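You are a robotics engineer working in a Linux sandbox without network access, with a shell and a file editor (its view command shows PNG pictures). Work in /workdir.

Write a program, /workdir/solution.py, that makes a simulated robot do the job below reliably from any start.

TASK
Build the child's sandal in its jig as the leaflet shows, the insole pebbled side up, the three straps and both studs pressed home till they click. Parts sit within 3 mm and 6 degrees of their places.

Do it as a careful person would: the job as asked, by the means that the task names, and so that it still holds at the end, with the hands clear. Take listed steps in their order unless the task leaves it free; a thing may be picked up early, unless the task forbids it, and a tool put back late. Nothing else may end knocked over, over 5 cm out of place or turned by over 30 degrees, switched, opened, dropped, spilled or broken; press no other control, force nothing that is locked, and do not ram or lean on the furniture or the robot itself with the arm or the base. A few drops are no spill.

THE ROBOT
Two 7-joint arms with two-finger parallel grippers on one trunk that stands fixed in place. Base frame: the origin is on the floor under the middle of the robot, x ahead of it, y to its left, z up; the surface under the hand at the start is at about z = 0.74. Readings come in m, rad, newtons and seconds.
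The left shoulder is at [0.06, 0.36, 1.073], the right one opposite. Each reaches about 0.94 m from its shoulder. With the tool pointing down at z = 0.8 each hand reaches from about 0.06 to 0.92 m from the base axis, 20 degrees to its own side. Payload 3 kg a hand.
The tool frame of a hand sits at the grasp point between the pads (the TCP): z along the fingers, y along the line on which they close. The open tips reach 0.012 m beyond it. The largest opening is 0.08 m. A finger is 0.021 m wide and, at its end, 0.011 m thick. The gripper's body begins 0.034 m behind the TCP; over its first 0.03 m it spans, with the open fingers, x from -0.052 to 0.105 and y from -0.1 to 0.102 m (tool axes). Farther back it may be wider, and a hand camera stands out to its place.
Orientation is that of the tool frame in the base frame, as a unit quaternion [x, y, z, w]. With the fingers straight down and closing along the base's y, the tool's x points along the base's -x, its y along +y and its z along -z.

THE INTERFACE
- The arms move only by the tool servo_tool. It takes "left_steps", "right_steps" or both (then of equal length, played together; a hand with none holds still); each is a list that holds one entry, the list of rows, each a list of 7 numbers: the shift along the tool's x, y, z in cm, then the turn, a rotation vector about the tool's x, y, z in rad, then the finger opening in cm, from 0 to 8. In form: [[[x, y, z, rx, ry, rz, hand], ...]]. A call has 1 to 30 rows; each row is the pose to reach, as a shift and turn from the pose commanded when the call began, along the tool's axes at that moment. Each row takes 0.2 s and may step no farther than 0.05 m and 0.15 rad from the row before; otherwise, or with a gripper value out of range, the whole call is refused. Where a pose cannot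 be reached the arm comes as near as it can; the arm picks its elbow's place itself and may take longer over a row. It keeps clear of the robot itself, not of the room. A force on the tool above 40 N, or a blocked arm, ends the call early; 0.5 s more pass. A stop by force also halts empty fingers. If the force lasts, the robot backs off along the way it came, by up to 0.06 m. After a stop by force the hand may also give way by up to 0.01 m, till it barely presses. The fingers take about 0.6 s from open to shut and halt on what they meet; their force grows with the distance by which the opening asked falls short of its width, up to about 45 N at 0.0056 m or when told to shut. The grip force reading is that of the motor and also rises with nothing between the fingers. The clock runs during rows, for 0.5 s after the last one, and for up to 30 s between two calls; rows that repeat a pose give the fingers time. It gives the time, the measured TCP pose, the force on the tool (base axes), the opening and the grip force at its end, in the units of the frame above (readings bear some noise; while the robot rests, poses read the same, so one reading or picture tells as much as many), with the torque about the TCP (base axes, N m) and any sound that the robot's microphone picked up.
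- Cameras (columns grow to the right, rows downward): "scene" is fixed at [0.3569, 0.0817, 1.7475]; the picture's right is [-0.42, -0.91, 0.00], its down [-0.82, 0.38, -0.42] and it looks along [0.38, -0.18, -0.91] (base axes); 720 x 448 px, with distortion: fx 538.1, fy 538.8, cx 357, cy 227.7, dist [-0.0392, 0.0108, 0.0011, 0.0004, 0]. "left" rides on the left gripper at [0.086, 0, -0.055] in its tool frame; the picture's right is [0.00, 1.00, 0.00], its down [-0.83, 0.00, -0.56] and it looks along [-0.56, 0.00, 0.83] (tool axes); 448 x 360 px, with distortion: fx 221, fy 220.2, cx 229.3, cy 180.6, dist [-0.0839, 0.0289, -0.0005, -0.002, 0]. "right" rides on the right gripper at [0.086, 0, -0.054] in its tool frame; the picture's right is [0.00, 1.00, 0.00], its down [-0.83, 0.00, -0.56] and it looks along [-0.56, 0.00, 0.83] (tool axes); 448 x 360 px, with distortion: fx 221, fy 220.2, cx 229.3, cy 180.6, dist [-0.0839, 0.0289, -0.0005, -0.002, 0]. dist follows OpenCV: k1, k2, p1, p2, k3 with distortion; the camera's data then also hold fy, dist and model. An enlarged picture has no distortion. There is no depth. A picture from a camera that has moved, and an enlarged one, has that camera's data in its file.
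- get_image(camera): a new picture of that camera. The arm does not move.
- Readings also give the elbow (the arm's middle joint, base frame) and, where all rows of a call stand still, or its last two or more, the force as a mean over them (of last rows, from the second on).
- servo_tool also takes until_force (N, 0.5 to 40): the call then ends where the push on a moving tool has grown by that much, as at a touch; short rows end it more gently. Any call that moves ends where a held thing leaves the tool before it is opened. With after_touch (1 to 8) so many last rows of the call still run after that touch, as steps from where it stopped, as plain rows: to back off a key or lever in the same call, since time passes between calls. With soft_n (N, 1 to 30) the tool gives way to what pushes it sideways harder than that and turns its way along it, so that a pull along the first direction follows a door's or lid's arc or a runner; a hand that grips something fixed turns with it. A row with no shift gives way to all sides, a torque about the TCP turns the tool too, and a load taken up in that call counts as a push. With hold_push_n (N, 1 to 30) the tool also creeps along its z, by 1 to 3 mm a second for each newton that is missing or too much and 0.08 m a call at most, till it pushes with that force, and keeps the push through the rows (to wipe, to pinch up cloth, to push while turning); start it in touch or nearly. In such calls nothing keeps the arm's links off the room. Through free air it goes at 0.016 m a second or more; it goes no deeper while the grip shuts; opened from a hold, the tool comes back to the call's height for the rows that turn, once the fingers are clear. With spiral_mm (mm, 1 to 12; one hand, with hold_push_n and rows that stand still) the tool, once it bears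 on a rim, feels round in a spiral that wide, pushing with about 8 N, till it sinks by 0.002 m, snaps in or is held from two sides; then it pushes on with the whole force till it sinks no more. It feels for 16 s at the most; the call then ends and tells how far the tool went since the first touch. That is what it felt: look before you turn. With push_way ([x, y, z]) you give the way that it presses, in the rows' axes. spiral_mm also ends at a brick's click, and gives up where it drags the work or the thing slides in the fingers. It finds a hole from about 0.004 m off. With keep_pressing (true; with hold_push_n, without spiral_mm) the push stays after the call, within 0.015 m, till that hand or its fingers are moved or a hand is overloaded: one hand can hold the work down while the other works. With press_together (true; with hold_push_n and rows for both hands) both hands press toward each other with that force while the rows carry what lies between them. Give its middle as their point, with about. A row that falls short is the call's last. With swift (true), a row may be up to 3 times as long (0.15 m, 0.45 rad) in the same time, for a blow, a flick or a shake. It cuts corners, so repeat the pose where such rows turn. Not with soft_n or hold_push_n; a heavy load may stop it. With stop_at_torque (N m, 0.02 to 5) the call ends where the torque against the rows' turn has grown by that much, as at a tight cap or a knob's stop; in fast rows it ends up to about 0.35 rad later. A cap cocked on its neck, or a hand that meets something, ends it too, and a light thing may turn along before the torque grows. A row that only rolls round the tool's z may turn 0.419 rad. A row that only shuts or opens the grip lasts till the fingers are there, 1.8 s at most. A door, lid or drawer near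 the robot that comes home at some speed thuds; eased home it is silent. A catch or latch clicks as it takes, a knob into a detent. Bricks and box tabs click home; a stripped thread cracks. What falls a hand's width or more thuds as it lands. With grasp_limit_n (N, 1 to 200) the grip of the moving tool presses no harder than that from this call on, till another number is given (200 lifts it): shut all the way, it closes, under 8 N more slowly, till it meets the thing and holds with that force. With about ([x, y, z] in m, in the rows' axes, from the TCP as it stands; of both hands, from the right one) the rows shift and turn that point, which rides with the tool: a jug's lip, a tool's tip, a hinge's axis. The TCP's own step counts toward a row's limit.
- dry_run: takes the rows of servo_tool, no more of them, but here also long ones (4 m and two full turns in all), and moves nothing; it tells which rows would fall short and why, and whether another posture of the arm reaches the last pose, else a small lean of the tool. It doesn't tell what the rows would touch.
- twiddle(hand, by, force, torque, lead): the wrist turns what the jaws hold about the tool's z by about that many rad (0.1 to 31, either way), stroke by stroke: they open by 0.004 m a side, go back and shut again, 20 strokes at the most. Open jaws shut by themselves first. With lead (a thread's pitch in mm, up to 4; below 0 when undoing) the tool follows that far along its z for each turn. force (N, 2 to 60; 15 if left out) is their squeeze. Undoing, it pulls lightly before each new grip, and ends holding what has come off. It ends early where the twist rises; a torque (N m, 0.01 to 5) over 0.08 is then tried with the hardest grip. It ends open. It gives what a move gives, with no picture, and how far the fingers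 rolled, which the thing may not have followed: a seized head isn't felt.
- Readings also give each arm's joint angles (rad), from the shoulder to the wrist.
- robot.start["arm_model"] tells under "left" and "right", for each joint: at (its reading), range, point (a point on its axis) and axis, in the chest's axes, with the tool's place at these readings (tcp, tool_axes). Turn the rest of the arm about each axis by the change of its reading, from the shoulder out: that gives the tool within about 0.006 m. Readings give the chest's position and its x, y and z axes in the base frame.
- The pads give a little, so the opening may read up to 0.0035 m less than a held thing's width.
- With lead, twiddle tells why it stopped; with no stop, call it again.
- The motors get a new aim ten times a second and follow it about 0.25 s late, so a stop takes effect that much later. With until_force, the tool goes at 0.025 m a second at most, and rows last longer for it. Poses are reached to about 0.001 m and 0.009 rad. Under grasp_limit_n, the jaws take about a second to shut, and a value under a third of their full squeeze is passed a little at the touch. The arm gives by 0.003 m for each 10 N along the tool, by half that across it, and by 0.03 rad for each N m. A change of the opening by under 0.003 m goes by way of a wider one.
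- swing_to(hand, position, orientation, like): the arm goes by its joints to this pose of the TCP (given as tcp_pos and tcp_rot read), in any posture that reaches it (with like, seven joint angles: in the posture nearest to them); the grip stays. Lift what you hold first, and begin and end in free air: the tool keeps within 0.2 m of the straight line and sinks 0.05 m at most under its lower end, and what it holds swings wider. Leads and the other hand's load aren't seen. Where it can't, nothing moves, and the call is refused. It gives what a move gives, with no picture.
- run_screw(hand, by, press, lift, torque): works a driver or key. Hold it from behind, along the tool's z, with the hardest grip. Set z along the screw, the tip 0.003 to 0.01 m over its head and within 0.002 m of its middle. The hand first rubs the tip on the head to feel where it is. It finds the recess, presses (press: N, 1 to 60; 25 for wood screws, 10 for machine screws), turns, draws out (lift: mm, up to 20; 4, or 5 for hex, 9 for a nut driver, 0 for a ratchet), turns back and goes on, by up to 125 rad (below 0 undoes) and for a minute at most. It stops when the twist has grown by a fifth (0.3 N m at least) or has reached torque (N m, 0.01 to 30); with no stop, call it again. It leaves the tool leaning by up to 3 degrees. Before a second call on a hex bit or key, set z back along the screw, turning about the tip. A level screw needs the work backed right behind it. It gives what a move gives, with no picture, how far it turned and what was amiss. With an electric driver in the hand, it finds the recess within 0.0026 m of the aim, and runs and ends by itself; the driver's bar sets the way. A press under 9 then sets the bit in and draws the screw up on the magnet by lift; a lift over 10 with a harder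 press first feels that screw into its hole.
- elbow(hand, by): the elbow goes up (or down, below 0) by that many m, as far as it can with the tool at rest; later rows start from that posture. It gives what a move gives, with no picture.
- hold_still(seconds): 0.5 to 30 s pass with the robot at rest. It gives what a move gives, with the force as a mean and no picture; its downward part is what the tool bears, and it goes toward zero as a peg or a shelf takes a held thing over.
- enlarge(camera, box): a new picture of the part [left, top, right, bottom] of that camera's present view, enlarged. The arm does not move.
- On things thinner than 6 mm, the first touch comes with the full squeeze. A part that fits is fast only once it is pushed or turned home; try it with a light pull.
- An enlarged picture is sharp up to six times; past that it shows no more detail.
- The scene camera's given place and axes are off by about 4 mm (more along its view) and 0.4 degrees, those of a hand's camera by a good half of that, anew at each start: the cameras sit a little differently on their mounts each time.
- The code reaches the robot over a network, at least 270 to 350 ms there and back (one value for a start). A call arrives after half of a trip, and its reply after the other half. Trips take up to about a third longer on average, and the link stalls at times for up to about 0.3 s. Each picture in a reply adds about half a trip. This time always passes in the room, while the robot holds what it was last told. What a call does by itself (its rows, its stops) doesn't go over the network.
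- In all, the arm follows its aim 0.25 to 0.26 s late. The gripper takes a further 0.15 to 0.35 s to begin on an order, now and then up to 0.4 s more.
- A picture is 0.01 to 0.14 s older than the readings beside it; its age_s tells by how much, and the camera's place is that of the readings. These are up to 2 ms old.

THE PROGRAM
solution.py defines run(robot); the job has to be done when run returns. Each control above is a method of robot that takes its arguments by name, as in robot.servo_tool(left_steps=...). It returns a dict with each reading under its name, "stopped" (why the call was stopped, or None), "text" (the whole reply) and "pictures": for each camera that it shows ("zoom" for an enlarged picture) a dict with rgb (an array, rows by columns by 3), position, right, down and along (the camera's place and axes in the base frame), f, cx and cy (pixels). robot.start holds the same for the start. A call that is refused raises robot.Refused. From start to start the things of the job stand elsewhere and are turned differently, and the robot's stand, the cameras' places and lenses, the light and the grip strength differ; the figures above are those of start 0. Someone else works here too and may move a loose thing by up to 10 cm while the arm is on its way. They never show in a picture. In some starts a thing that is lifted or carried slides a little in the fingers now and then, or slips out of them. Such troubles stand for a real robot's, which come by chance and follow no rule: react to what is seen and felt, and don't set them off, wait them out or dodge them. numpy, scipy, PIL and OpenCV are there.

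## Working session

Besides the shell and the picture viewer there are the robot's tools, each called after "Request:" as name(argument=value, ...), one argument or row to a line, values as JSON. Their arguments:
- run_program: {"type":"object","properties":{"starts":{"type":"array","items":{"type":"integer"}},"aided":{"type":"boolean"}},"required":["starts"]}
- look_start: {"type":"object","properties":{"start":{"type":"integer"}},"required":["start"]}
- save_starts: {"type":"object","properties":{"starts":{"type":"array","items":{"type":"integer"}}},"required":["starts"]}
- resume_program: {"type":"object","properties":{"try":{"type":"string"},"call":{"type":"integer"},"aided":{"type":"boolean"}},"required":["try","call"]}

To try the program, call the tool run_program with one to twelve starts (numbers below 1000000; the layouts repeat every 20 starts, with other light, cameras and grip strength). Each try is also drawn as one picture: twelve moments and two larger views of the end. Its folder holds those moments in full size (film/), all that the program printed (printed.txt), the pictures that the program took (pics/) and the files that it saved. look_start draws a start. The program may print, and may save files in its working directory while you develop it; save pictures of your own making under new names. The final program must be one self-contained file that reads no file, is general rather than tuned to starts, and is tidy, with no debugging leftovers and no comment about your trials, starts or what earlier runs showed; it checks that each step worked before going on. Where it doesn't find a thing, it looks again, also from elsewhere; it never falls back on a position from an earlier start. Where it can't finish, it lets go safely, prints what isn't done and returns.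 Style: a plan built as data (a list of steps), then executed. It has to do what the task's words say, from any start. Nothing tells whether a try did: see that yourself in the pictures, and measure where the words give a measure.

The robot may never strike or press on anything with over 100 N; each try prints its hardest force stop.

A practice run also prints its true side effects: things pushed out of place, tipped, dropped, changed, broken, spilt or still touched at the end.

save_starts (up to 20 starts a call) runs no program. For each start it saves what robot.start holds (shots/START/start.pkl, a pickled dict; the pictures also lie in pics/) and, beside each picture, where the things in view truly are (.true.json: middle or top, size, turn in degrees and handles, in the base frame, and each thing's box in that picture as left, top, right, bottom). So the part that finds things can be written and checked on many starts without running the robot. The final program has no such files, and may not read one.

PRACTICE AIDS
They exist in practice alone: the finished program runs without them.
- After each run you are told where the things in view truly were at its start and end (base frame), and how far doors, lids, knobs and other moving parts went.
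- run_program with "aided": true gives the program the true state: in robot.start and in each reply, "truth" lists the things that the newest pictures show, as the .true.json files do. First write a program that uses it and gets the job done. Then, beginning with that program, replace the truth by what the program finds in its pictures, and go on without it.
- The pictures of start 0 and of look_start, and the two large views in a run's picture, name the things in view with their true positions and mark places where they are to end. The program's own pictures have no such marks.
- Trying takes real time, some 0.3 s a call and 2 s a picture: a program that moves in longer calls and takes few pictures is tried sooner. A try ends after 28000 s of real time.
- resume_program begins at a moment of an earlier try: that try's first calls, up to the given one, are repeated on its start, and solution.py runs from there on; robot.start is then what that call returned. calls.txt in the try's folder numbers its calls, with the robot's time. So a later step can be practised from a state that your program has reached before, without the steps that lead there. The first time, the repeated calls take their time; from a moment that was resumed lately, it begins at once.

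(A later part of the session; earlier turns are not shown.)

```bash
cd /workdir; cat src/70_building.py
```

```text
# ---------------------------------------------------------------- building

@dataclass
class Seat:
    """How a part goes in. It meets the mouth `entry` above its place and is guided over the next
    `lead_in`. It may be let go `proud` above its place, or is pushed till it `clicks`."""
    entry: float
    lead_in: float = 0.0
    proud: float = 1.0
    clicks: bool = False


@dataclass
class Looking:
    """A step that only looks, by that method of the Bench."""
    method: Callable


@dataclass
class Fitting:
    """A step that sets a part on a base; `place` is its pose there."""
    part: str
    base: str
    place: np.ndarray
    seat: Seat


@dataclass
class Check:
    """A step that makes sure that some parts are still in their places."""
    parts: tuple


@dataclass
class Load:
    """A part in the fingers: its pose in the tool frame, the grasp, and where it was taken from."""
    name: str
    held: np.ndarray
    grasp: Grasp
    source: np.ndarray

    @property
    def kind(self):
        return KINDS[self.name]


SQUEEZE, BLOCKED, SEATING, CLICKING = 40, 4.5, 9.0, 30.0
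GIVE_ALONG, GIVE_ACROSS = 0.3, 0.15
ROUNDS, ATTEMPTS = 3, 7
UNTURNED, TURNED = (3, 3, 3, 0.005, 0.005, 0.005), (3, 3, 3, 3, 3, 3)
OTHER_RESTS = {"heel strap": turn(Y, -45), "shank": turn(X, 90),
               **dict.fromkeys(("ring", "core", "pink stud", "yellow stud"), turn(Y, 90))}
PRESS_POINTS = {
    "sole": [(x, 0, RIM + 1) for x in (-70, -35, 70, 85)],
    "cushion": [(0, 0, INSERT)], "shank": [(-14, 0, INSERT), (14, 0, INSERT)],
    "ring": [(0, 0, INSERT)], "core": [(0, 0, INSERT)],
    "insole": [(x, 0, 7.2) for x in (-60, -35, 0, 60, 83)],
    "toe strap": [(0, 0, POST_FOOT["toe strap"] + 7)],
    "instep strap": [(0, 0, POST_FOOT["instep strap"] + 7)],
    "heel strap": [(0, 31, 36.4), (0, -31, 36.4)],
    "pink stud": [(0, 0, 13)], "yellow stud": [(0, 0, 13)],
}


def giving_way(hand):
    """A level shift that takes most of the sideways force off a hand."""
    return 0.6 * GIVE_ACROSS * hand.force * (1, 1, 0)


class Builder:
    """Carries out steps, checking each."""

    def __init__(self, robot):
        self.bench = Bench(robot)
        self.begun, self.done, self.clicks = {}, set(), dict.fromkeys(PARTS, 0)

    def goal(self, step):
        return self.bench.places[step.base] @ step.place

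    def clicked(self, name):
        """Whether a part has clicked in and not popped out again, going by what was heard while
        it was worked on."""
        for hand in self.bench.hands:
            self.clicks[name], hand.clicks = max(0, self.clicks[name] + hand.clicks), 0
        return self.clicks[name] > 0

    # ------------------------------------------------------------ taking and letting go

    def pick(self, name, carry):
        bench, hand, kind = self.bench, carry.hand, KINDS[name]
        at, width = bench.places[name], carry.grasp.width
        target = at @ carry.grasp.tool
        across = (target @ turn(X, -carry.grasp.skew))[:3, 1]
        upward = unit(Z - across[2] * across)
        bench.travel(hand, target)
        hand.set_fingers(width + 2 * carry.gap)
        view = hand.look(bench.centre(name), kind.mesh.radius + 14)
        fit = best_of(*(refine(kind, at, [view], bench.shapes(name), SLIDING, reaches)
                        for reaches in (FINE[1:], COARSE)))
        distance, turned = mismatch(kind, fit.pose, at)
        if fit.grades[0] is not None and (fit.grade < LIKELY or distance > 1.8 or turned > 4):
            raise Trouble(f"the {name} has moved")
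        bench.snags += [target, target @ turn(Z, 180)]
        near = way_out(kind, at, target, width + 2 * carry.gap, upward) @ target
        above = pose(upward * (hand.aim - near)[2, 3] / upward[2]) @ near
        if np.linalg.norm((above - hand.aim)[:3, 3]) > 2:
            hand.move(above)
        if hand.feel(near, 8, step=5) or hand.feel(target, 5, step=1.5):
            if np.linalg.norm((hand.tool - target)[:3, 3]) > 2.5:
                raise Trouble(f"the fingers met something by the {name}")
            hand.move(shift(z=0.4) @ hand.aim)
        hand.set_fingers(0, grasp_limit_n=SQUEEZE)
        if not carry.grasp.holds(hand.opening):
            hand.set_fingers(width + 2 * carry.gap)
            raise Trouble(f"the fingers did not close on the {name}")
        del bench.snags[-2:]
        hand.load = Load(name, inv(hand.tool) @ bench.places.pop(name), carry.grasp, at)
        hand.move(shift(z=15) @ hand.aim, step=4)

    def check_load(self, hand):
        """Measures how the part sits in the fingers. One camera tells little about depth, so of
        the poses along its line of sight this takes the one nearest to a slide straight down."""
        load, kind = hand.load, hand.load.kind
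        if not load.grasp.holds(hand.opening):
            raise Trouble(f"the {load.name} slipped out of the fingers")
        view = hand.look(apply(hand.tool @ load.held, kind.mesh.centre), kind.mesh.radius + 14)
        at = view.tool @ load.held
        fit = best_of(*(refine(kind, shift(z=-slide) @ at, [view], (), UNTURNED, FINE)
                        for slide in (0, 3.5, 7)))
        turned = refine(kind, fit.pose, [view], (), TURNED, FINE)
        if fit.grade < SURE:
            slid = [view.tool @ shift(x, 0, z) @ load.held
                    for x in (-10, -5, 0, 5, 10) for z in (0, 5)]
            turned = best_of(*(refine(kind, start, [view], (), TURNED, COARSE[1:])
                               for start in (fit.pose, *slid)))
        self.note("hold", fit.grade, turned.grade, mismatch(kind, turned.pose, at)[1])
        fit = turned if turned.grade > fit.grade + 0.05 else fit
        if fit.grade < LIKELY:
            raise Trouble(f"the {load.name} is not as it should be in the fingers")
        grip = apply(load.grasp.tool, 8 * Z)
        moved, ray = apply(fit.pose, grip) - apply(at, grip), unit(apply(at, grip) - view.eye)
        weights = ray * (2, 2, 0.15)
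        depth = -(weights @ moved) / (weights @ ray + (kind.mesh.radius / 70) ** 2)
        load.held = inv(view.tool) @ pose(depth * ray) @ fit.pose
        load.held[1, 3] -= apply(load.held, grip)[1]

    def view_load(self, hand):
        """Measures the load with both cameras, while the hands are near each other."""
        load, kind, at = hand.load, hand.load.kind, hand.tool @ hand.load.held
        centre = apply(at, kind.mesh.centre)
        views = [each.look(centre, kind.mesh.radius + 14) for each in self.bench.hands]
        fingers = [(view.fingers, view.tool) for view in views]
        fit = refine(kind, at, views, fingers, (5, 5, 5, 8, 8, 8))
        self.note("both", fit.grades, mismatch(kind, fit.pose, at))
        if fit.grade < LIKELY:
            raise Trouble(f"the {load.name} is not as it should be in the fingers")
        load.held = inv(hand.tool) @ fit.pose
        return fit.pose

    def hand_over(self, carry):
        """Passes the load to the other hand. Gives that hand's carry."""
        bench, giver, taker, grasp = self.bench, carry.hand, carry.onward.hand, carry.onward.grasp
        load = giver.load
        bench.travel(giver, carry.goal @ inv(load.held))
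        bench.active = [giver, taker]
        bench.glide(taker, giver.tool @ load.held @ grasp.tool @ STANDOFF)
        taker.set_fingers(grasp.width + 3 * PICK_GAP)
        at = self.view_load(giver)
        taker.move(at @ grasp.tool @ shift(z=-30))
        taken = not taker.feel(at @ grasp.tool, 4, step=2)
        if taken:
            taker.set_fingers(0, grasp_limit_n=SQUEEZE)
            taken = grasp.holds(taker.opening)
        if taken:
            rests = np.array(self.resting_poses(load.name) + [load.source])
            access = Access([taker], bench.relief(), [grasp], rests, PICK_GAP, DROP)
            rest = rests[access.cost.argmin()]
            giver.load, taker.load = None, Load(load.name, inv(taker.tool) @ at, grasp, rest)
        free = giver if taken else taker
        free.set_fingers(free.opening + 3 * PICK_GAP)
        free.move(free.aim @ shift(z=-30), step=5)
        free.move(free.aim @ shift(z=30) @ STANDOFF)
        if not taken:
            raise Trouble(f"the {taker.side} hand did not get hold of the {load.name}")
        self.view_load(taker)
        return carry.onward

    def aim_load(self, hand, goal, proud):
        """The tool's pose that puts the load at its goal, and how far above that it must let go."""
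        load = hand.load
        access = Access([hand], self.bench.relief(), [Grasp(inv(load.held), load.grasp.width)],
                        goal @ load.kind.twins(), -1.5, proud + 3)
        cost = access.cost.ravel()
        if access.clear[0, 0] and np.linalg.norm(rotvec(access.tools[0, 0] @ inv(hand.aim))) < 0.2:
            cost[0] = -10 if access.lift[0, 0] < proud + 1.5 else 10
        if not np.isfinite(cost.min()):
            raise Trouble(f"the {load.name} has slid too far in the fingers")
        return access.tools[cost.argmin(), 0], access.lift[cost.argmin(), 0]

    def bring(self, hand, goal, seat):
        """Carries the load to just above the mouth of its place. Gives what aim_load gives."""
        self.bench.travel(hand, goal @ inv(hand.load.held))
        self.check_load(hand)
        tool, lift = self.aim_load(hand, goal, seat.proud)
        correction = np.linalg.norm(rotvec(tool @ inv(hand.aim)))
        if correction > 0.25:
            self.bench.travel(hand, tool)
        elif correction > 0.06:
            hand.move(shift(z=(hand.aim - tool)[2, 3]) @ tool)
        if hand.feel(shift(z=max(seat.entry, lift) + 7) @ tool, 8, step=5):
            self.bench.snags.append(tool)
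            raise Trouble(f"the {hand.load.name} met something on its way down")
        self.check_load(hand)
        return self.aim_load(hand, tool @ hand.load.held, seat.proud)

    def release(self, hand, at, rise=0.5):
        """Takes the push off the load, opens just wide enough and rises. A finger that has come
        to bear on something is eased off it first, or it would drag that up."""
        give = hand.force * (GIVE_ACROSS, GIVE_ACROSS, GIVE_ALONG) * (hand.force[2] > 2)
        hand.move(pose(give + rise * Z) @ hand.aim, step=2)
        load, hand.load = hand.load, None
        self.bench.places[load.name] = at
        hand.set_fingers(hand.opening + 5.2)
        if np.linalg.norm(hand.force[:2]) > 1.5:
            hand.move(pose(giving_way(hand) + 0.8 * unit(hand.force * (1, 1, 0))) @ hand.aim)
        clear = way_out(load.kind, hand.aim @ load.held, hand.aim, load.grasp.width + 2) @ hand.aim
        hand.move(clear, shift(z=8) @ clear, step=4)

    def set_down(self, hand, tool):
        """Lowers the load till it stands on something, and leaves it there."""
        if not hand.feel(shift(z=4) @ tool, 6, step=3):
            hand.feel(shift(z=-1) @ tool, 3.5)
        self.release(hand, hand.tool @ hand.load.held, 1.0)

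    def put_aside(self, carry):
        hand, tool = carry.hand, carry.goal @ carry.grasp.tool
        if carry.grasp.slack:
            self.bench.travel(hand, tool)
        else:
            tool, lift = self.bring(hand, carry.goal, Seat(0, proud=DROP))
            tool = shift(z=lift) @ tool
        self.set_down(hand, tool)

    def make_safe(self):
        """Puts back what a hand still holds, or notes where a part was lost."""
        bench = self.bench
        for hand in bench.hands:
            for _ in range(3):
                load = hand.load
                if load and hand.opening < max(load.grasp.width - 8, 0.8):
                    height = hand.tool[2, 3] - (load.source @ load.grasp.tool)[2, 3]
                    bench.places[load.name] = shift(z=-height) @ hand.tool @ load.held
                    hand.load = None
                elif load:
                    try:
                        bench.travel(hand, load.source @ load.grasp.tool)
                        self.set_down(hand, load.source @ load.grasp.tool)
                    except Trouble as trouble:
                        print(f"While putting the {load.name} back, {trouble}.")

    def recover(self, step):
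        """After a trouble: empties the hands and measures the other loose parts again."""
        self.make_safe()
        self.bench.look_for([name for name in PARTS if name not in (step.part, *self.done)])

    def withdraw(self):
        """Leaves the hands empty and clear of the work."""
        self.make_safe()
        for hand in self.bench.active:
            for _ in range(ROUNDS):
                try:
                    self.bench.glide(hand, hand.park)
                    break
                except Trouble as trouble:
                    print(f"While withdrawing, {trouble}.")

    def follow_jig(self):
        """Tells whether the work has moved. A bare sole that has ridden up is put back; if the jig
        has shifted, all that is built is moved along with it."""
        places, name = self.bench.places, "sole" if "sole" in self.done else "jig"
        before = places[name]
        self.bench.measure(name)
        at, places[name] = places[name], before
        if apply(at - before, JIG_ENDS)[:, 2].max() > 4:
            bare = "insole" not in self.begun
            if bare:
                self.fit(self.begun["sole"])
            return bare
        twist = np.r_[(at - before)[:2, 3], 0, rotvec(at @ inv(before)) * Z]
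        if np.linalg.norm(twist * (1, 1, 0, 0, 0, 70)) < 1.3:
            return False
        for part in ("jig", *self.done):
            places[part] = nudge(places[part], twist, before[:3, 3])
        return True

    # ------------------------------------------------------------ setting parts in

    def way_in(self, hand, seat):
        """The direction in which a blocked part has to move: with the push of a lead-in, or else
        away from the side on which it bears."""
        force, torque, load = hand.force, hand.torque, hand.load
        if seat.lead_in:
            return unit(force * (1, 1, 0))
        at = hand.tool @ load.held
        lever = apply(at, load.kind.mesh.centre) - hand.tool[:3, 3]
        bearing = np.cross(Z, torque - np.cross(lever, force))
        sides = bearing @ at[:3, :3] / np.ptp(load.kind.mesh.points, axis=0)
        return -unit(at[:3, :2] @ sides[:2] * (1, 1, 0))

    def find_mouth(self, hand, tool, seat, lift):
        """Feels for the way in, till the part is past the lead-in. Tells whether it got there."""
        aside, height = np.zeros(3), max(seat.entry, lift) + 1.5
        inside = max(seat.entry - seat.lead_in - 1.6, lift + 1.4)
        for _ in range(28):
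            hand.move(pose(aside + height * Z) @ tool, step=1.5)
            reached = (hand.tool - tool)[2, 3]
            self.note("mouth", height, reached, aside[:2], (hand.tool - tool)[:2, 3], hand.force, hand.torque)
            if reached < inside:
                return True
            if hand.force[2] > BLOCKED * (2 if seat.lead_in else 1):
                aside, height = 0.8 * aside + 0.65 * self.way_in(hand, seat), reached + 0.7
            else:
                aside, height = aside + giving_way(hand), max(height - 2.2, lift)
        return False

    def push(self, hand, name, seat, depth):
        """Presses down by that depth and a little more, giving way to the sides. Stops at a firm
        push; for a part that has yet to click, at a hard one."""
        bottom = hand.tool[2, 3] - depth - (2 if seat.clicks else 0.6)
        for _ in range(14):
            limit = CLICKING if seat.clicks and not self.clicked(name) else SEATING
            if hand.tool[2, 3] < bottom or hand.force[2] > limit:
                break
            down = 0.5 + min(2, hand.tool[2, 3] - bottom, GIVE_ALONG * (limit - hand.force[2]))
            hand.move(pose(giving_way(hand) - down * Z) @ hand.aim, step=0.8)
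            self.note("push", hand.tool[2, 3] - bottom, hand.force, hand.torque, self.clicks[name])

    def insert(self, step, carry):
        hand, seat = carry.hand, step.seat
        tool, lift = self.bring(hand, carry.goal, seat)
        inside = self.find_mouth(hand, tool, seat, lift)
        if seat.clicks and not inside:
            raise Trouble(f"the {step.part} found no way in")
        if inside and lift > 1 and not seat.clicks:
            hand.feel(shift(z=lift - 0.8) @ tool, 3)
        elif inside:
            self.push(hand, step.part, seat, (hand.tool - tool)[2, 3] - lift)
        self.release(hand, tool @ hand.load.held, 1.0 if lift > 1 else 0.5)

    def press(self, step):
        """Coaxes a part that is nearly in place: shut fingers draw it over and press it down."""
        bench, name, kind = self.bench, step.part, KINDS[step.part]
        at, goal = bench.places[name], self.goal(step)
        if kind.flips and at[2, 2] < 0:
            at = at @ kind.twins()[-1]
        points = np.array(PRESS_POINTS[name])
        taps = pinches((0, 0, 0), [turn(Z, azimuth) for azimuth in range(0, 360, 45)], 0, {0: 0})
        spots = np.array([pose(point) for point in apply(at, points)])
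        access = Access(bench.hands, bench.relief(name), taps, spots, 0, 1.5)
        cost = access.cost - 10 * apply(at - goal, points)[:, 2:]
        if not np.isfinite(cost.min()):
            raise Trouble(f"no finger can get at the {name}")
        number, spot, tap = np.unravel_index(cost.argmin(), cost.shape)
        hand, tool = bench.hands[number], access.tools[spot, tap]
        bench.travel(hand, tool)
        hand.set_fingers(0)
        if hand.feel(shift(z=10) @ tool, 6, step=5):
            raise Trouble(f"the fingers met something above the {name}")
        hand.feel(shift(z=-16) @ tool, 3.5)
        astray = apply(goal - at, points[spot] if name in LONG_PARTS else kind.mesh.centre)
        if not step.seat.clicks:
            over = pose((astray + np.clip(astray, -1.5, 1.5)) * (1, 1, 0) - 1.5 * Z)
            hand.move(shift(z=-1) @ hand.aim, over @ hand.aim, step=0.8)
        self.push(hand, name, step.seat, 3 + abs(astray[2]))
        hand.move(shift(z=25) @ hand.aim, step=4)

    # ------------------------------------------------------------ steps

    def free_spots(self, name):
        """Free, flat patches of the bench, some for each hand and one for both, where a part can be
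        left for a while. The long parts have room only where they lay at first."""
        bench, kind = self.bench, KINDS[name]
        if name in LONG_PARTS:
            return [bench.first_seen[name]]
        relief, room = bench.relief(name), int(kind.mesh.radius) + 18
        highest = relief.grown(room)
        lowest = cv2.erode(relief.maps[0], np.ones((2 * room - 24,) * 2, np.uint8))
        jig, spots = bench.places["jig"], []
        grid = np.meshgrid(np.arange(room - BENCH_FRONT, 121, 10), np.arange(-440, 441, 10), [0])
        grid = apply(jig, np.stack(grid, -1).reshape(-1, 3))
        cells = tuple((grid[:, :2] - Relief.CORNER).astype(int).T)
        grid[:, 2] = highest[cells]
        free = (highest[cells] - lowest[cells] < 1.5) & (grid[:, 2] < TABLE + BOARD + 2)
        crowding = relief.grown(room + 45)[cells] - grid[:, 2]
        for y, spread, count in ((0, 0.5, 1), (200, 2, 2), (-200, 2, 2)):
            effort = np.hypot(grid[:, 0] - 540, (grid[:, 1] - y) / spread) + 2 * crowding
            for _ in range(count):
                choice = np.where(free & (grid[:, 1] * y >= 0), effort, np.inf)
                if np.isfinite(choice.min()):
                    spots.append(grid[choice.argmin()])
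                    free &= np.linalg.norm(grid - spots[-1], axis=1) > 110
        return spots

    def resting_poses(self, name):
        kind, relief, spots = KINDS[name], self.bench.relief(name), self.free_spots(name)
        swing = 360 // kind.turns if kind.turns and name not in LONG_PARTS else 45
        others = rest_at(kind, relief, spots, OTHER_RESTS[name]) if name in OTHER_RESTS else []
        return rest_at(kind, relief, spots, np.eye(4), swing) + others

    def plan(self, step):
        """The part to move next and its carry. If no hand can take the step's part to its place,
        that is a loose part that is in the way, or the part itself, out into the open."""
        bench, name = self.bench, step.part
        middle = np.array([max(540, bench.centre("jig")[0] - 70), 0, TABLE])

        def carry_without(*others):
            return plan_carry(bench.hands, bench.relief(name, *others), name, bench.places[name],
                              self.goal(step), step.seat.proud, lambda: self.resting_poses(name),
                              middle)

        carry = carry_without()
        if carry:
            return name, carry
        ends = np.array([bench.centre(name), self.goal(step)[:3, 3]])
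        gaps = {other: np.linalg.norm(bench.centre(other) - ends, axis=1).min()
                for other in PARTS if other in bench.places and other not in (name, *self.done)}
        near = [other for other in sorted(gaps, key=gaps.get)[:3] if gaps[other] < 200]
        for part in [*filter(carry_without, near), name, *near]:
            if part != name:
                bench.examine(part)
            spots = [spot for spot in self.free_spots(part)
                     if part == name or np.linalg.norm(spot - ends, axis=1).min() > 130]
            carry = plan_removal(bench.hands, bench.relief(part), part, bench.places[part], spots)
            if carry:
                return part, carry
        raise Trouble(f"no hand can take the {name} to its place")

    def offset(self, step):
        """Measures a part and its base. Gives how far the part is from its place. As it cannot
        sink into its base, a little of that is put down to the measurement."""
        bench, kind = self.bench, KINDS[step.part]
        bench.examine(step.part)
        if mismatch(kind, bench.places[step.part], self.goal(step))[0] < 12 and step.base != "jig":
            fit = refine(KINDS[step.base], bench.places[step.base], bench.latest_views,
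                         bench.shapes(step.base), (1, 1, 0.01, 0.005, 0.005, 0.1), FINE[1:])
            if fit.grade > LIKELY:
                bench.places[step.base] = fit.pose
        at, goal = bench.places[step.part], self.goal(step)
        sunk = np.clip((apply(goal, kind.mesh.centre) - apply(at, kind.mesh.centre))[2], 0, 3)
        return mismatch(kind, shift(z=sunk) @ at, goal)

    def settle(self, step):
        """Notes a part as done: level and at its height, but where it was measured to the sides."""
        at, goal, kind = self.bench.places[step.part], self.goal(step), KINDS[step.part]
        twins = goal @ kind.twins()
        twin = twins[np.linalg.norm(rotvec(at @ inv(twins)), axis=1).argmin()]
        centre = apply(goal, kind.mesh.centre)
        aside = (apply(at, kind.mesh.centre) - centre) * (1, 1, 0)
        spin = rotvec(at @ inv(twin)) * Z * bool(kind.turns)
        self.bench.places[step.part] = nudge(goal, np.r_[aside, spin], centre)
        self.done.add(step.part)

    def fit(self, step, covered=False):
        """Works on a part till it is measured in its place. One that has clicked or is covered by
        others is only pressed, as lifting it would lift the sandal."""
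        self.begun[step.part], presses = step, 0
        self.done.discard(step.part)
        for attempt in range(ATTEMPTS):
            try:
                distance, turned = self.offset(step)
                clicked = self.clicked(step.part)
                fast = clicked or not step.seat.clicks or presses > 1
                if distance < min(2 + presses / 5, 2.5) and turned < 4 and fast:
                    self.settle(step)
                    return
                if attempt and self.follow_jig():
                    continue
                nearly_in = distance < step.seat.entry + 1.5 and turned < 30
                if nearly_in and (presses < 2 or covered or clicked):
                    presses += 1
                    self.press(step)
                    continue
                name, carry = self.plan(step)
                self.pick(name, carry)
                presses = self.clicks[step.part] = 0
                if carry.onward:
                    carry = self.hand_over(carry)
                if carry.final:
                    self.insert(step, carry)
                else:
                    self.put_aside(carry)
            except Trouble as trouble:
                print(f"{step.part}: {trouble}; looking again.")
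                self.recover(step)
                if step.part not in self.bench.places:
                    raise
        raise Trouble(f"the {step.part} would not go in")

    def look(self, step):
        step.method(self.bench)

    def check(self, step):
        bench = self.bench
        self.follow_jig()
        views = bench.look_twice(bench.centre("sole") + 10 * Z, 115, distance=230)
        for name in step.parts:
            if name in self.done:
                kind, at, others = KINDS[name], bench.places[name], bench.shapes(name)
                fit = fit_at_rest(kind, at, views, others, FINE)
                self.note("check", name, fit.grades, mismatch(kind, fit.pose, at))
                distance, turned = mismatch(kind, fit.pose, self.goal(self.begun[name]))
                if fit.grade >= LIKELY and distance <= 2.2 and turned <= 5:
                    continue
            self.fit(self.begun[name], covered=name in LONG_PARTS)

    def carry_out(self, step):
        """Does one step of the plan, and starts it over a few times if it fails."""
        actions = {Looking: self.look, Fitting: self.fit, Check: self.check}
        for rounds_left in reversed(range(ROUNDS)):
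            try:
                return actions[type(step)](step)
            except (Trouble, ValueError) as trouble:
                if not rounds_left:
                    raise Trouble(trouble) from trouble
                print(f"Starting the step over, because {trouble}.")
                self.make_safe()
```

```bash
cd /workdir; cat src/40_arms.py; cat dev/hooks.py; cat dev/x_pull.py
```

```text
# ---------------------------------------------------------------- arms

def between(keys, step, spin=6.5):
    """Poses that lead through the keys in steps of at most so many mm and degrees."""
    path = []
    for a, b in zip(keys, keys[1:]):
        move, roll = b[:3, 3] - a[:3, 3], rotvec(b @ inv(a))
        count = int(max(np.linalg.norm(move) / step, np.degrees(np.linalg.norm(roll)) / spin)) + 1
        path += [nudge(a, np.r_[move, roll] * (k + 1) / count, a[:3, 3]) for k in range(count)]


class Arm:
    """One arm's kinematics, worked out for many postures at a time."""

    def __init__(self, model, chest):
        self.zero = np.array(model["at"])
        self.low, self.high = (np.array(model["range"]) + (0.15, -0.15)).T
        self.low[3], self.low[5] = 0.68, -0.1
        self.points = apply(chest, 1000 * np.array(model["point"]))
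        self.axes = unit(np.array(model["axis"])) @ chest[:3, :3].T
        self.tool = chest @ pose(1000 * np.array(model["tcp"]), np.array(model["tool_axes"]).T)

    def forward(self, postures):
        """The tool's poses, a point on each joint's axis, and the axes."""
        moved = np.tile(np.eye(4), (len(postures), 1, 1))
        points, axes = [], []
        for point, axis, by in zip(self.points, self.axes, (postures - self.zero).T):
            points.append(moved[:, :3, :3] @ point + moved[:, :3, 3])
            axes.append(moved[:, :3, :3] @ axis)
            rotation = Rotation.from_rotvec(by[:, None] * axis).as_matrix()
            moved[:, :3, :3] = moved[:, :3, :3] @ rotation
            moved[:, :3, 3] = points[-1] - moved[:, :3, :3] @ point
        return moved @ self.tool, np.stack(points, 1), np.stack(axes, 1)

    def solve(self, targets):
        """Elbow-up postures for tool poses, and the strain of each (infinite if out of reach)."""
        postures = np.tile(self.zero, (len(targets), 1))
        ahead, now = targets[:, :3, 3] - self.points[0], self.tool[:3, 3] - self.points[0]
        bearing = np.arctan2(ahead[:, 1], ahead[:, 0]) - np.arctan2(now[1], now[0])
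        postures[:, 0] += bearing * self.axes[0, 2]
        weights = np.array([1, 1, 1, 1, 1, 1, 8.0])
        for _ in range(22):
            tools, points, axes = self.forward(postures)
            error = np.c_[(targets - tools)[:, :3, 3] / 300, rotvec(targets @ inv(tools))]
            slopes = np.concatenate([np.cross(axes, tools[:, None, :3, 3] - points) / 300, axes], 2)
            slopes *= weights[:, None]
            normal = slopes @ slopes.transpose(0, 2, 1) + np.diag([1, 1, 4, 1, 1, 1, 1]) * 2e-3
            pull = slopes @ error[..., None]
            pull[:, 2, 0] -= 1e-3 * postures[:, 2]
            step = np.linalg.solve(normal, pull)[..., 0]
            postures += weights * step / np.maximum(1, np.abs(step).max(1, keepdims=True) / 0.4)
            postures[:, :6] = np.clip(postures[:, :6], self.low[:6], self.high[:6])
        middle = (self.low[6] + self.high[6]) / 2
        postures[:, 6] = (postures[:, 6] - middle + np.pi) % (2 * np.pi) - np.pi + middle
        spare = np.minimum(postures - self.low, self.high - postures)
        usable = (np.linalg.norm(error, axis=1) < 0.003) & (spare[:, 6] > 0.05)
        usable &= points[:, 5, 2] > TABLE + 130
        across = -points[:, 6, 1] * np.sign(self.points[0, 1])
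        usable &= across < np.minimum(290, points[:, 6, 0] - 60)
        strain = np.clip(1 - spare / 0.4, 0, 1) ** 2 @ (1, 1, 1, 3, 1, 1, 1)
        return postures, np.where(usable, strain, np.inf)


class Hand:
    """Moves one arm and its fingers, and takes pictures with its camera."""

    def __init__(self, robot, readings, side):
        self.robot, self.readings, self.side = robot, readings, side
        chest = pose(1000 * np.array(readings["chest position"]),
                     np.array(readings["chest axes"]).T)
        self.arm = Arm(readings["arm_model"][side], chest)
        self.camera = Camera(readings["pictures"][side], self.tool, self.opening)
        self.aim, self.asked = self.tool, 80.0
        self.clicks, self.load = 0, None
        outward = 1 if side == "left" else -1
        self.park = shift(380, 550 * outward, 1000) @ DOWN
        self.halfway = shift(560, 200 * outward, 950) @ DOWN

    @property
    def tool(self):
        return pose(1000 * np.array(self.readings[self.side + "_tcp_pos"]),
                    Rotation.from_quat(self.readings[self.side + "_tcp_rot"]).as_matrix())

    @property
    def opening(self):
        return 1000 * self.readings[self.side + "_opening"]

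    @property
    def force(self):
        return np.array(self.readings[self.side + "_ft_force"])

    @property
    def torque(self):
        return 1000 * np.array(self.readings[self.side + "_wrist_torque"])

    @property
    def posture(self):
        return np.array(self.readings[self.side + "_joint angles"])

    def call(self, control, **arguments):
        try:
            reply = getattr(self.robot, control)(**arguments)
        except self.robot.Refused as refusal:
            raise Trouble(f"the robot refused a call ({refusal})") from refusal
        self.readings.update(reply)
        sounds = " ".join(re.findall("heard:.*", reply["text"]))
        self.clicks += sounds.count("snap") + sounds.count("click") - sounds.count("pop")
        return reply

    def follow(self, path, **options):
        """Plays poses as rows. Gives the reason if it was stopped on the way."""
        while len(path):
            relative = inv(self.aim) @ path[:30]
            openings = np.full(len(relative), self.asked)
            rows = np.c_[relative[:, :3, 3] / 10, rotvec(relative), openings / 10]
            count = np.cumprod(np.linalg.norm(rows[:, 3:6], axis=1) < 2.0).sum()
            steps = {self.side + "_steps": [rows[:count].tolist()]}
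            reply = self.call("servo_tool", **steps, **options)
            stopped, short = reply["stopped"], np.linalg.norm((path[count - 1] - self.tool)[:3, 3])
            if not stopped and short > 2 and "out of reach" in reply["text"]:
                stopped = "out of reach"
            if stopped:
                way = between([self.aim, *path[:count]], 0.1)
                nearest = way[np.linalg.norm((way - self.tool)[:, :3, 3], axis=1).argmin()]
                self.aim = nearest if "on the row's line" in stopped else self.tool
                return stopped
            self.aim, path = path[count - 1], path[count:]
        return None

    def move(self, *keys, step=20.0):
        """Goes through the poses along straight lines, in free air."""
        stopped = self.follow(between([self.aim, *keys], step))
        if stopped:
            raise Trouble(f"the {self.side} hand was stopped ({stopped})")

    def swing(self, target, posture):
        """Goes by the joints, so that the arm ends in a known posture. Tells whether it could."""
        position, orientation = target[:3, 3] / 1000, Rotation.from_matrix(target[:3, :3]).as_quat()
        try:
            stopped = self.call("swing_to", hand=self.side, position=position.tolist(),
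                                orientation=orientation.tolist(), like=posture.tolist())["stopped"]
        except Trouble:
            return False
        self.aim = self.tool if stopped else target
        if stopped:
            raise Trouble(f"the {self.side} hand was stopped ({stopped})")
        if self.load:
            self.call("hold_still", seconds=0.5)
        return True

    def feel(self, target, force, step=0.6):
        """Goes slowly toward a pose till it meets that force. Tells whether it did."""
        return bool(self.follow(between([self.aim, target], step), until_force=force))

    def set_fingers(self, opening, **options):
        self.asked = float(np.clip(opening, 0, 80))
        self.follow(np.array([self.aim] * 2), **options)

    def look(self, point=None, radius=None):
        """A picture of a ball in the base frame, or of the whole view."""
        camera = self.camera
        corners = np.array([(0, 0), camera.size])
        if point is not None:
            local = apply(inv(self.tool @ camera.stated_mount), point)
            half = max(30, camera.f * radius * np.linalg.norm(local) / local[2] ** 2)
            half = np.minimum(half * camera.size / camera.size[1], camera.size / 2)
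            middle = camera.f * local[:2] / local[2] + camera.middle
            middle = np.clip(middle, half, camera.size - half)
            corners = np.array([middle - half, middle + half])
        reply = self.call("enlarge", camera=self.side, box=corners.astype(int).ravel().tolist())
        return View(camera, reply["pictures"]["zoom"], self.tool, self.opening)


# ================= development hooks (not part of the final program)
import pickle as _pk, time as _tm, traceback as _tb
_LOG=[None];_ST={'n':0,'clock':0,'truth':{}}
def _log(*a):
    if _LOG[0] is None: _LOG[0]=open('dev.txt','w')
    def f(x):
        if isinstance(x,np.ndarray): return np.array2string(x,precision=1,suppress_small=True,separator=',').replace(' ','')
        return f'{x:.2f}' if isinstance(x,float) else str(x)
    print(f"[{_ST['n']} {_ST['clock']:.0f}s]",*map(f,a),file=_LOG[0],flush=True)
def _d(name,at):
    c=apply(at,KINDS[name].mesh.centre);return f'({c[0]:.1f},{c[1]:.1f},{c[2]:.1f}) y{np.degrees(np.arctan2(at[1,0],at[0,0])):.1f} t{angle(at[:3,2],Z):.1f}'
def _e(T): return np.r_[T[:3,3],np.degrees(rotvec(T))]
_KN={id(k):n for n,k in KINDS.items()}
def _pack(r):
    r=dict(r);r['pictures']={k:{**p,'rgb':cv2.imencode('.png',p['rgb'])[1]} for k,p in (r.get('pictures') or {}).items()};return r
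class _Rec:
    def __init__(s,robot,save=True):
        _ST.setdefault('start',robot.start);s._r=robot;s.start=robot.start;s.Refused=robot.Refused;s._f=open('rec.pkl','wb') if save else None
        if save: _pk.dump(('start',{},_pack(robot.start)),s._f)
    def __getattr__(s,name):
        def call(**kw):
            _ST['n']+=1
            if _ST['n']>1100: raise RuntimeError('dev abort: too many calls')
            try: r=getattr(s._r,name)(**kw)
            except s.Refused as x:
                _log('REFUSED',name,str(x)[:300])
                if s._f: _pk.dump((name,kw,str(x)),s._f);s._f.flush()
                raise
            if s._f: _pk.dump((name,kw,_pack(r)),s._f);s._f.flush()
            _ST['clock']=r.get('clock',_ST['clock'])
            if r['stopped'] and 'as much as was asked' not in r['stopped']: _log('STOP',r['stopped'][:200])
            for l in r['text'].split('\n'):
                if 'sound' in l.lower() or 'heard' in l.lower() or 'microphone' in l.lower(): _log('SOUND',l[:200])
            return r
        return call
def _wrap(owner,name,after=None,before=None):
    g=globals() if owner is None else None
    old=g[name] if g else getattr(owner,name)
    def new(*a,**k):
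        if before: before(*a,**k)
        t=_tm.process_time();r=old(*a,**k)
        if after: after(r,_tm.process_time()-t,*a,**k)
        return r
    if g: g[name]=new
    else: setattr(owner,name,new)
_G=lambda f:[None if g is None else round(g,2) for g in f.grades]
_wrap(Bench,'sightings',lambda r,t,s,n,*a,**k:_log('sight',n,[(_d(n,f.pose),round(float(f.grade),2)) for f in r[:3]],t))
_wrap(Bench,'find_jig',lambda r,t,s:_log('jig',_d('jig',s.places['jig']),'leaflet',_d('leaflet',s.places['leaflet']),*[np.r_[h.camera.error[:3,3],1000*rotvec(h.camera.error)] for h in s.hands],t))
_wrap(Bench,'survey',lambda r,t,s:_log('boards',*[_d(n,s.places[n]) for n in BOARDS],t))
_wrap(Bench,'measure',lambda r,t,s,n,*a:_log('measure',n,r,_d(n,s.places[n]),[round(agreement(v,KINDS[n],s.places[n],s.shapes(n)) or -1,2) for v in s.latest_views],t))
_MF=[]
def _meas(s,n,*a):
    if not _MF: _MF.append(open('meas.pkl','wb'))
    _pk.dump((_ST['n'],n,dict(s.places)),_MF[0]);_MF[0].flush()
_wrap(Bench,'measure',None,_meas)
_wrap(Builder,'plan',lambda r,t,s,st:_log('plan',r[0],r[1].hand.side,'final' if r[1].final else ('PASS ' if r[1].onward else 'stage ')+_d(r[0],r[1].goal)+f' gap{r[1].gap} slack{r[1].grasp.slack}',f'w{r[1].grasp.width} tilt {angle((s.bench.places[r[0]]@r[1].grasp.tool)[:3,2],-Z):.0f}/{angle((r[1].goal@r[1].grasp.tool)[:3,2],-Z):.0f}',t))
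_wrap(Builder,'pick',lambda r,t,s,n,c:_log('picked',n,c.hand.opening))
def _pre(s,h,*a,**k): _ST['held']=h.load.held.copy()
_wrap(Builder,'check_load',lambda r,t,s,h:_log('load','shift',apply(h.load.held,h.load.kind.mesh.centre)-apply(_ST['held'],h.load.kind.mesh.centre),'rot',np.degrees(rotvec(h.load.held@inv(_ST['held']))),'open',h.opening),_pre)
_wrap(Builder,'offset',lambda r,t,s,st:_log('offset',st.part,np.array(r),apply(s.bench.places[st.part],KINDS[st.part].mesh.centre)-apply(s.goal(st),KINDS[st.part].mesh.centre),'base',_d(st.base,s.bench.places[st.base])) if r[0]<25 else None)
_wrap(Builder,'press',None,lambda s,st:_log('PRESS',st.part))
def _save(r,t,s,st,**k):
    b=s.bench;_pk.dump(dict(places=b.places,done=list(s.done),errors=[h.camera.error for h in b.hands],aims=[(h.aim,h.asked) for h in b.hands],active=[h.side for h in b.active]),open(f"state{_ST['n']}.pkl",'wb'));_log('DONE',st.part)
_wrap(Builder,'fit',_save)
_wrap(Hand,'feel',lambda r,t,s,w,f,*a,**k:_log('felt',f,'at',(s.tool-w)[:3,3],s.force) if r else None)
Builder.note=lambda s,*a:_log(*a)
PLAN[0].method,PLAN[1].method=Bench.find_jig,Bench.survey
_print=print
def print(*a,**k):
    if 'file' not in k:
        _log('PRINT',*a);_ST.setdefault('p',[]).append(a)
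        if _ST['p'][-3:]==[a]*3 and ('nowhere' in a[0] or 'no hand' in a[0]): raise RuntimeError('dev abort')
    _print(*a,**k)
_run=run
def run(robot,save=True):
    t=_tm.time()
    try: _run(_Rec(robot,save))
    except Exception:
        _log(_tb.format_exc()[-900:])
    _log('END real',_tm.time()-t,'cpu',_tm.process_time())
import sys,time
def run(robot):
    def show(k,r): _print(k,r['clock'],r['right_tcp_pos'],r['right_ft_force'],r['right_opening'],re.findall('heard.*',r['text']),r['stopped'])
    r=robot.start;Rm=Rotation.from_quat(r['right_tcp_rot']).as_matrix()
    def rows(d,n,op=0): return [[[*(Rm.T@np.array(d)/10*k/n),0,0,0,op] for k in range(1,n+1)]]
    show('up',robot.servo_tool(right_steps=rows((0,0,30),10)))
    show('up',robot.servo_tool(right_steps=rows((-100,0,270),12)))
    show('over',robot.servo_tool(right_steps=rows((-230,-200,50),12)))
    show('still',robot.hold_still(seconds=1.5));show('still',robot.hold_still(seconds=1.5))
    show('open',robot.servo_tool(right_steps=rows((0,0,10),1,3.0)))
    time.sleep(4)
    show('after',robot.hold_still(seconds=1))
    show('after',robot.servo_tool(right_steps=rows((0,0,10),2,3.0)))
```

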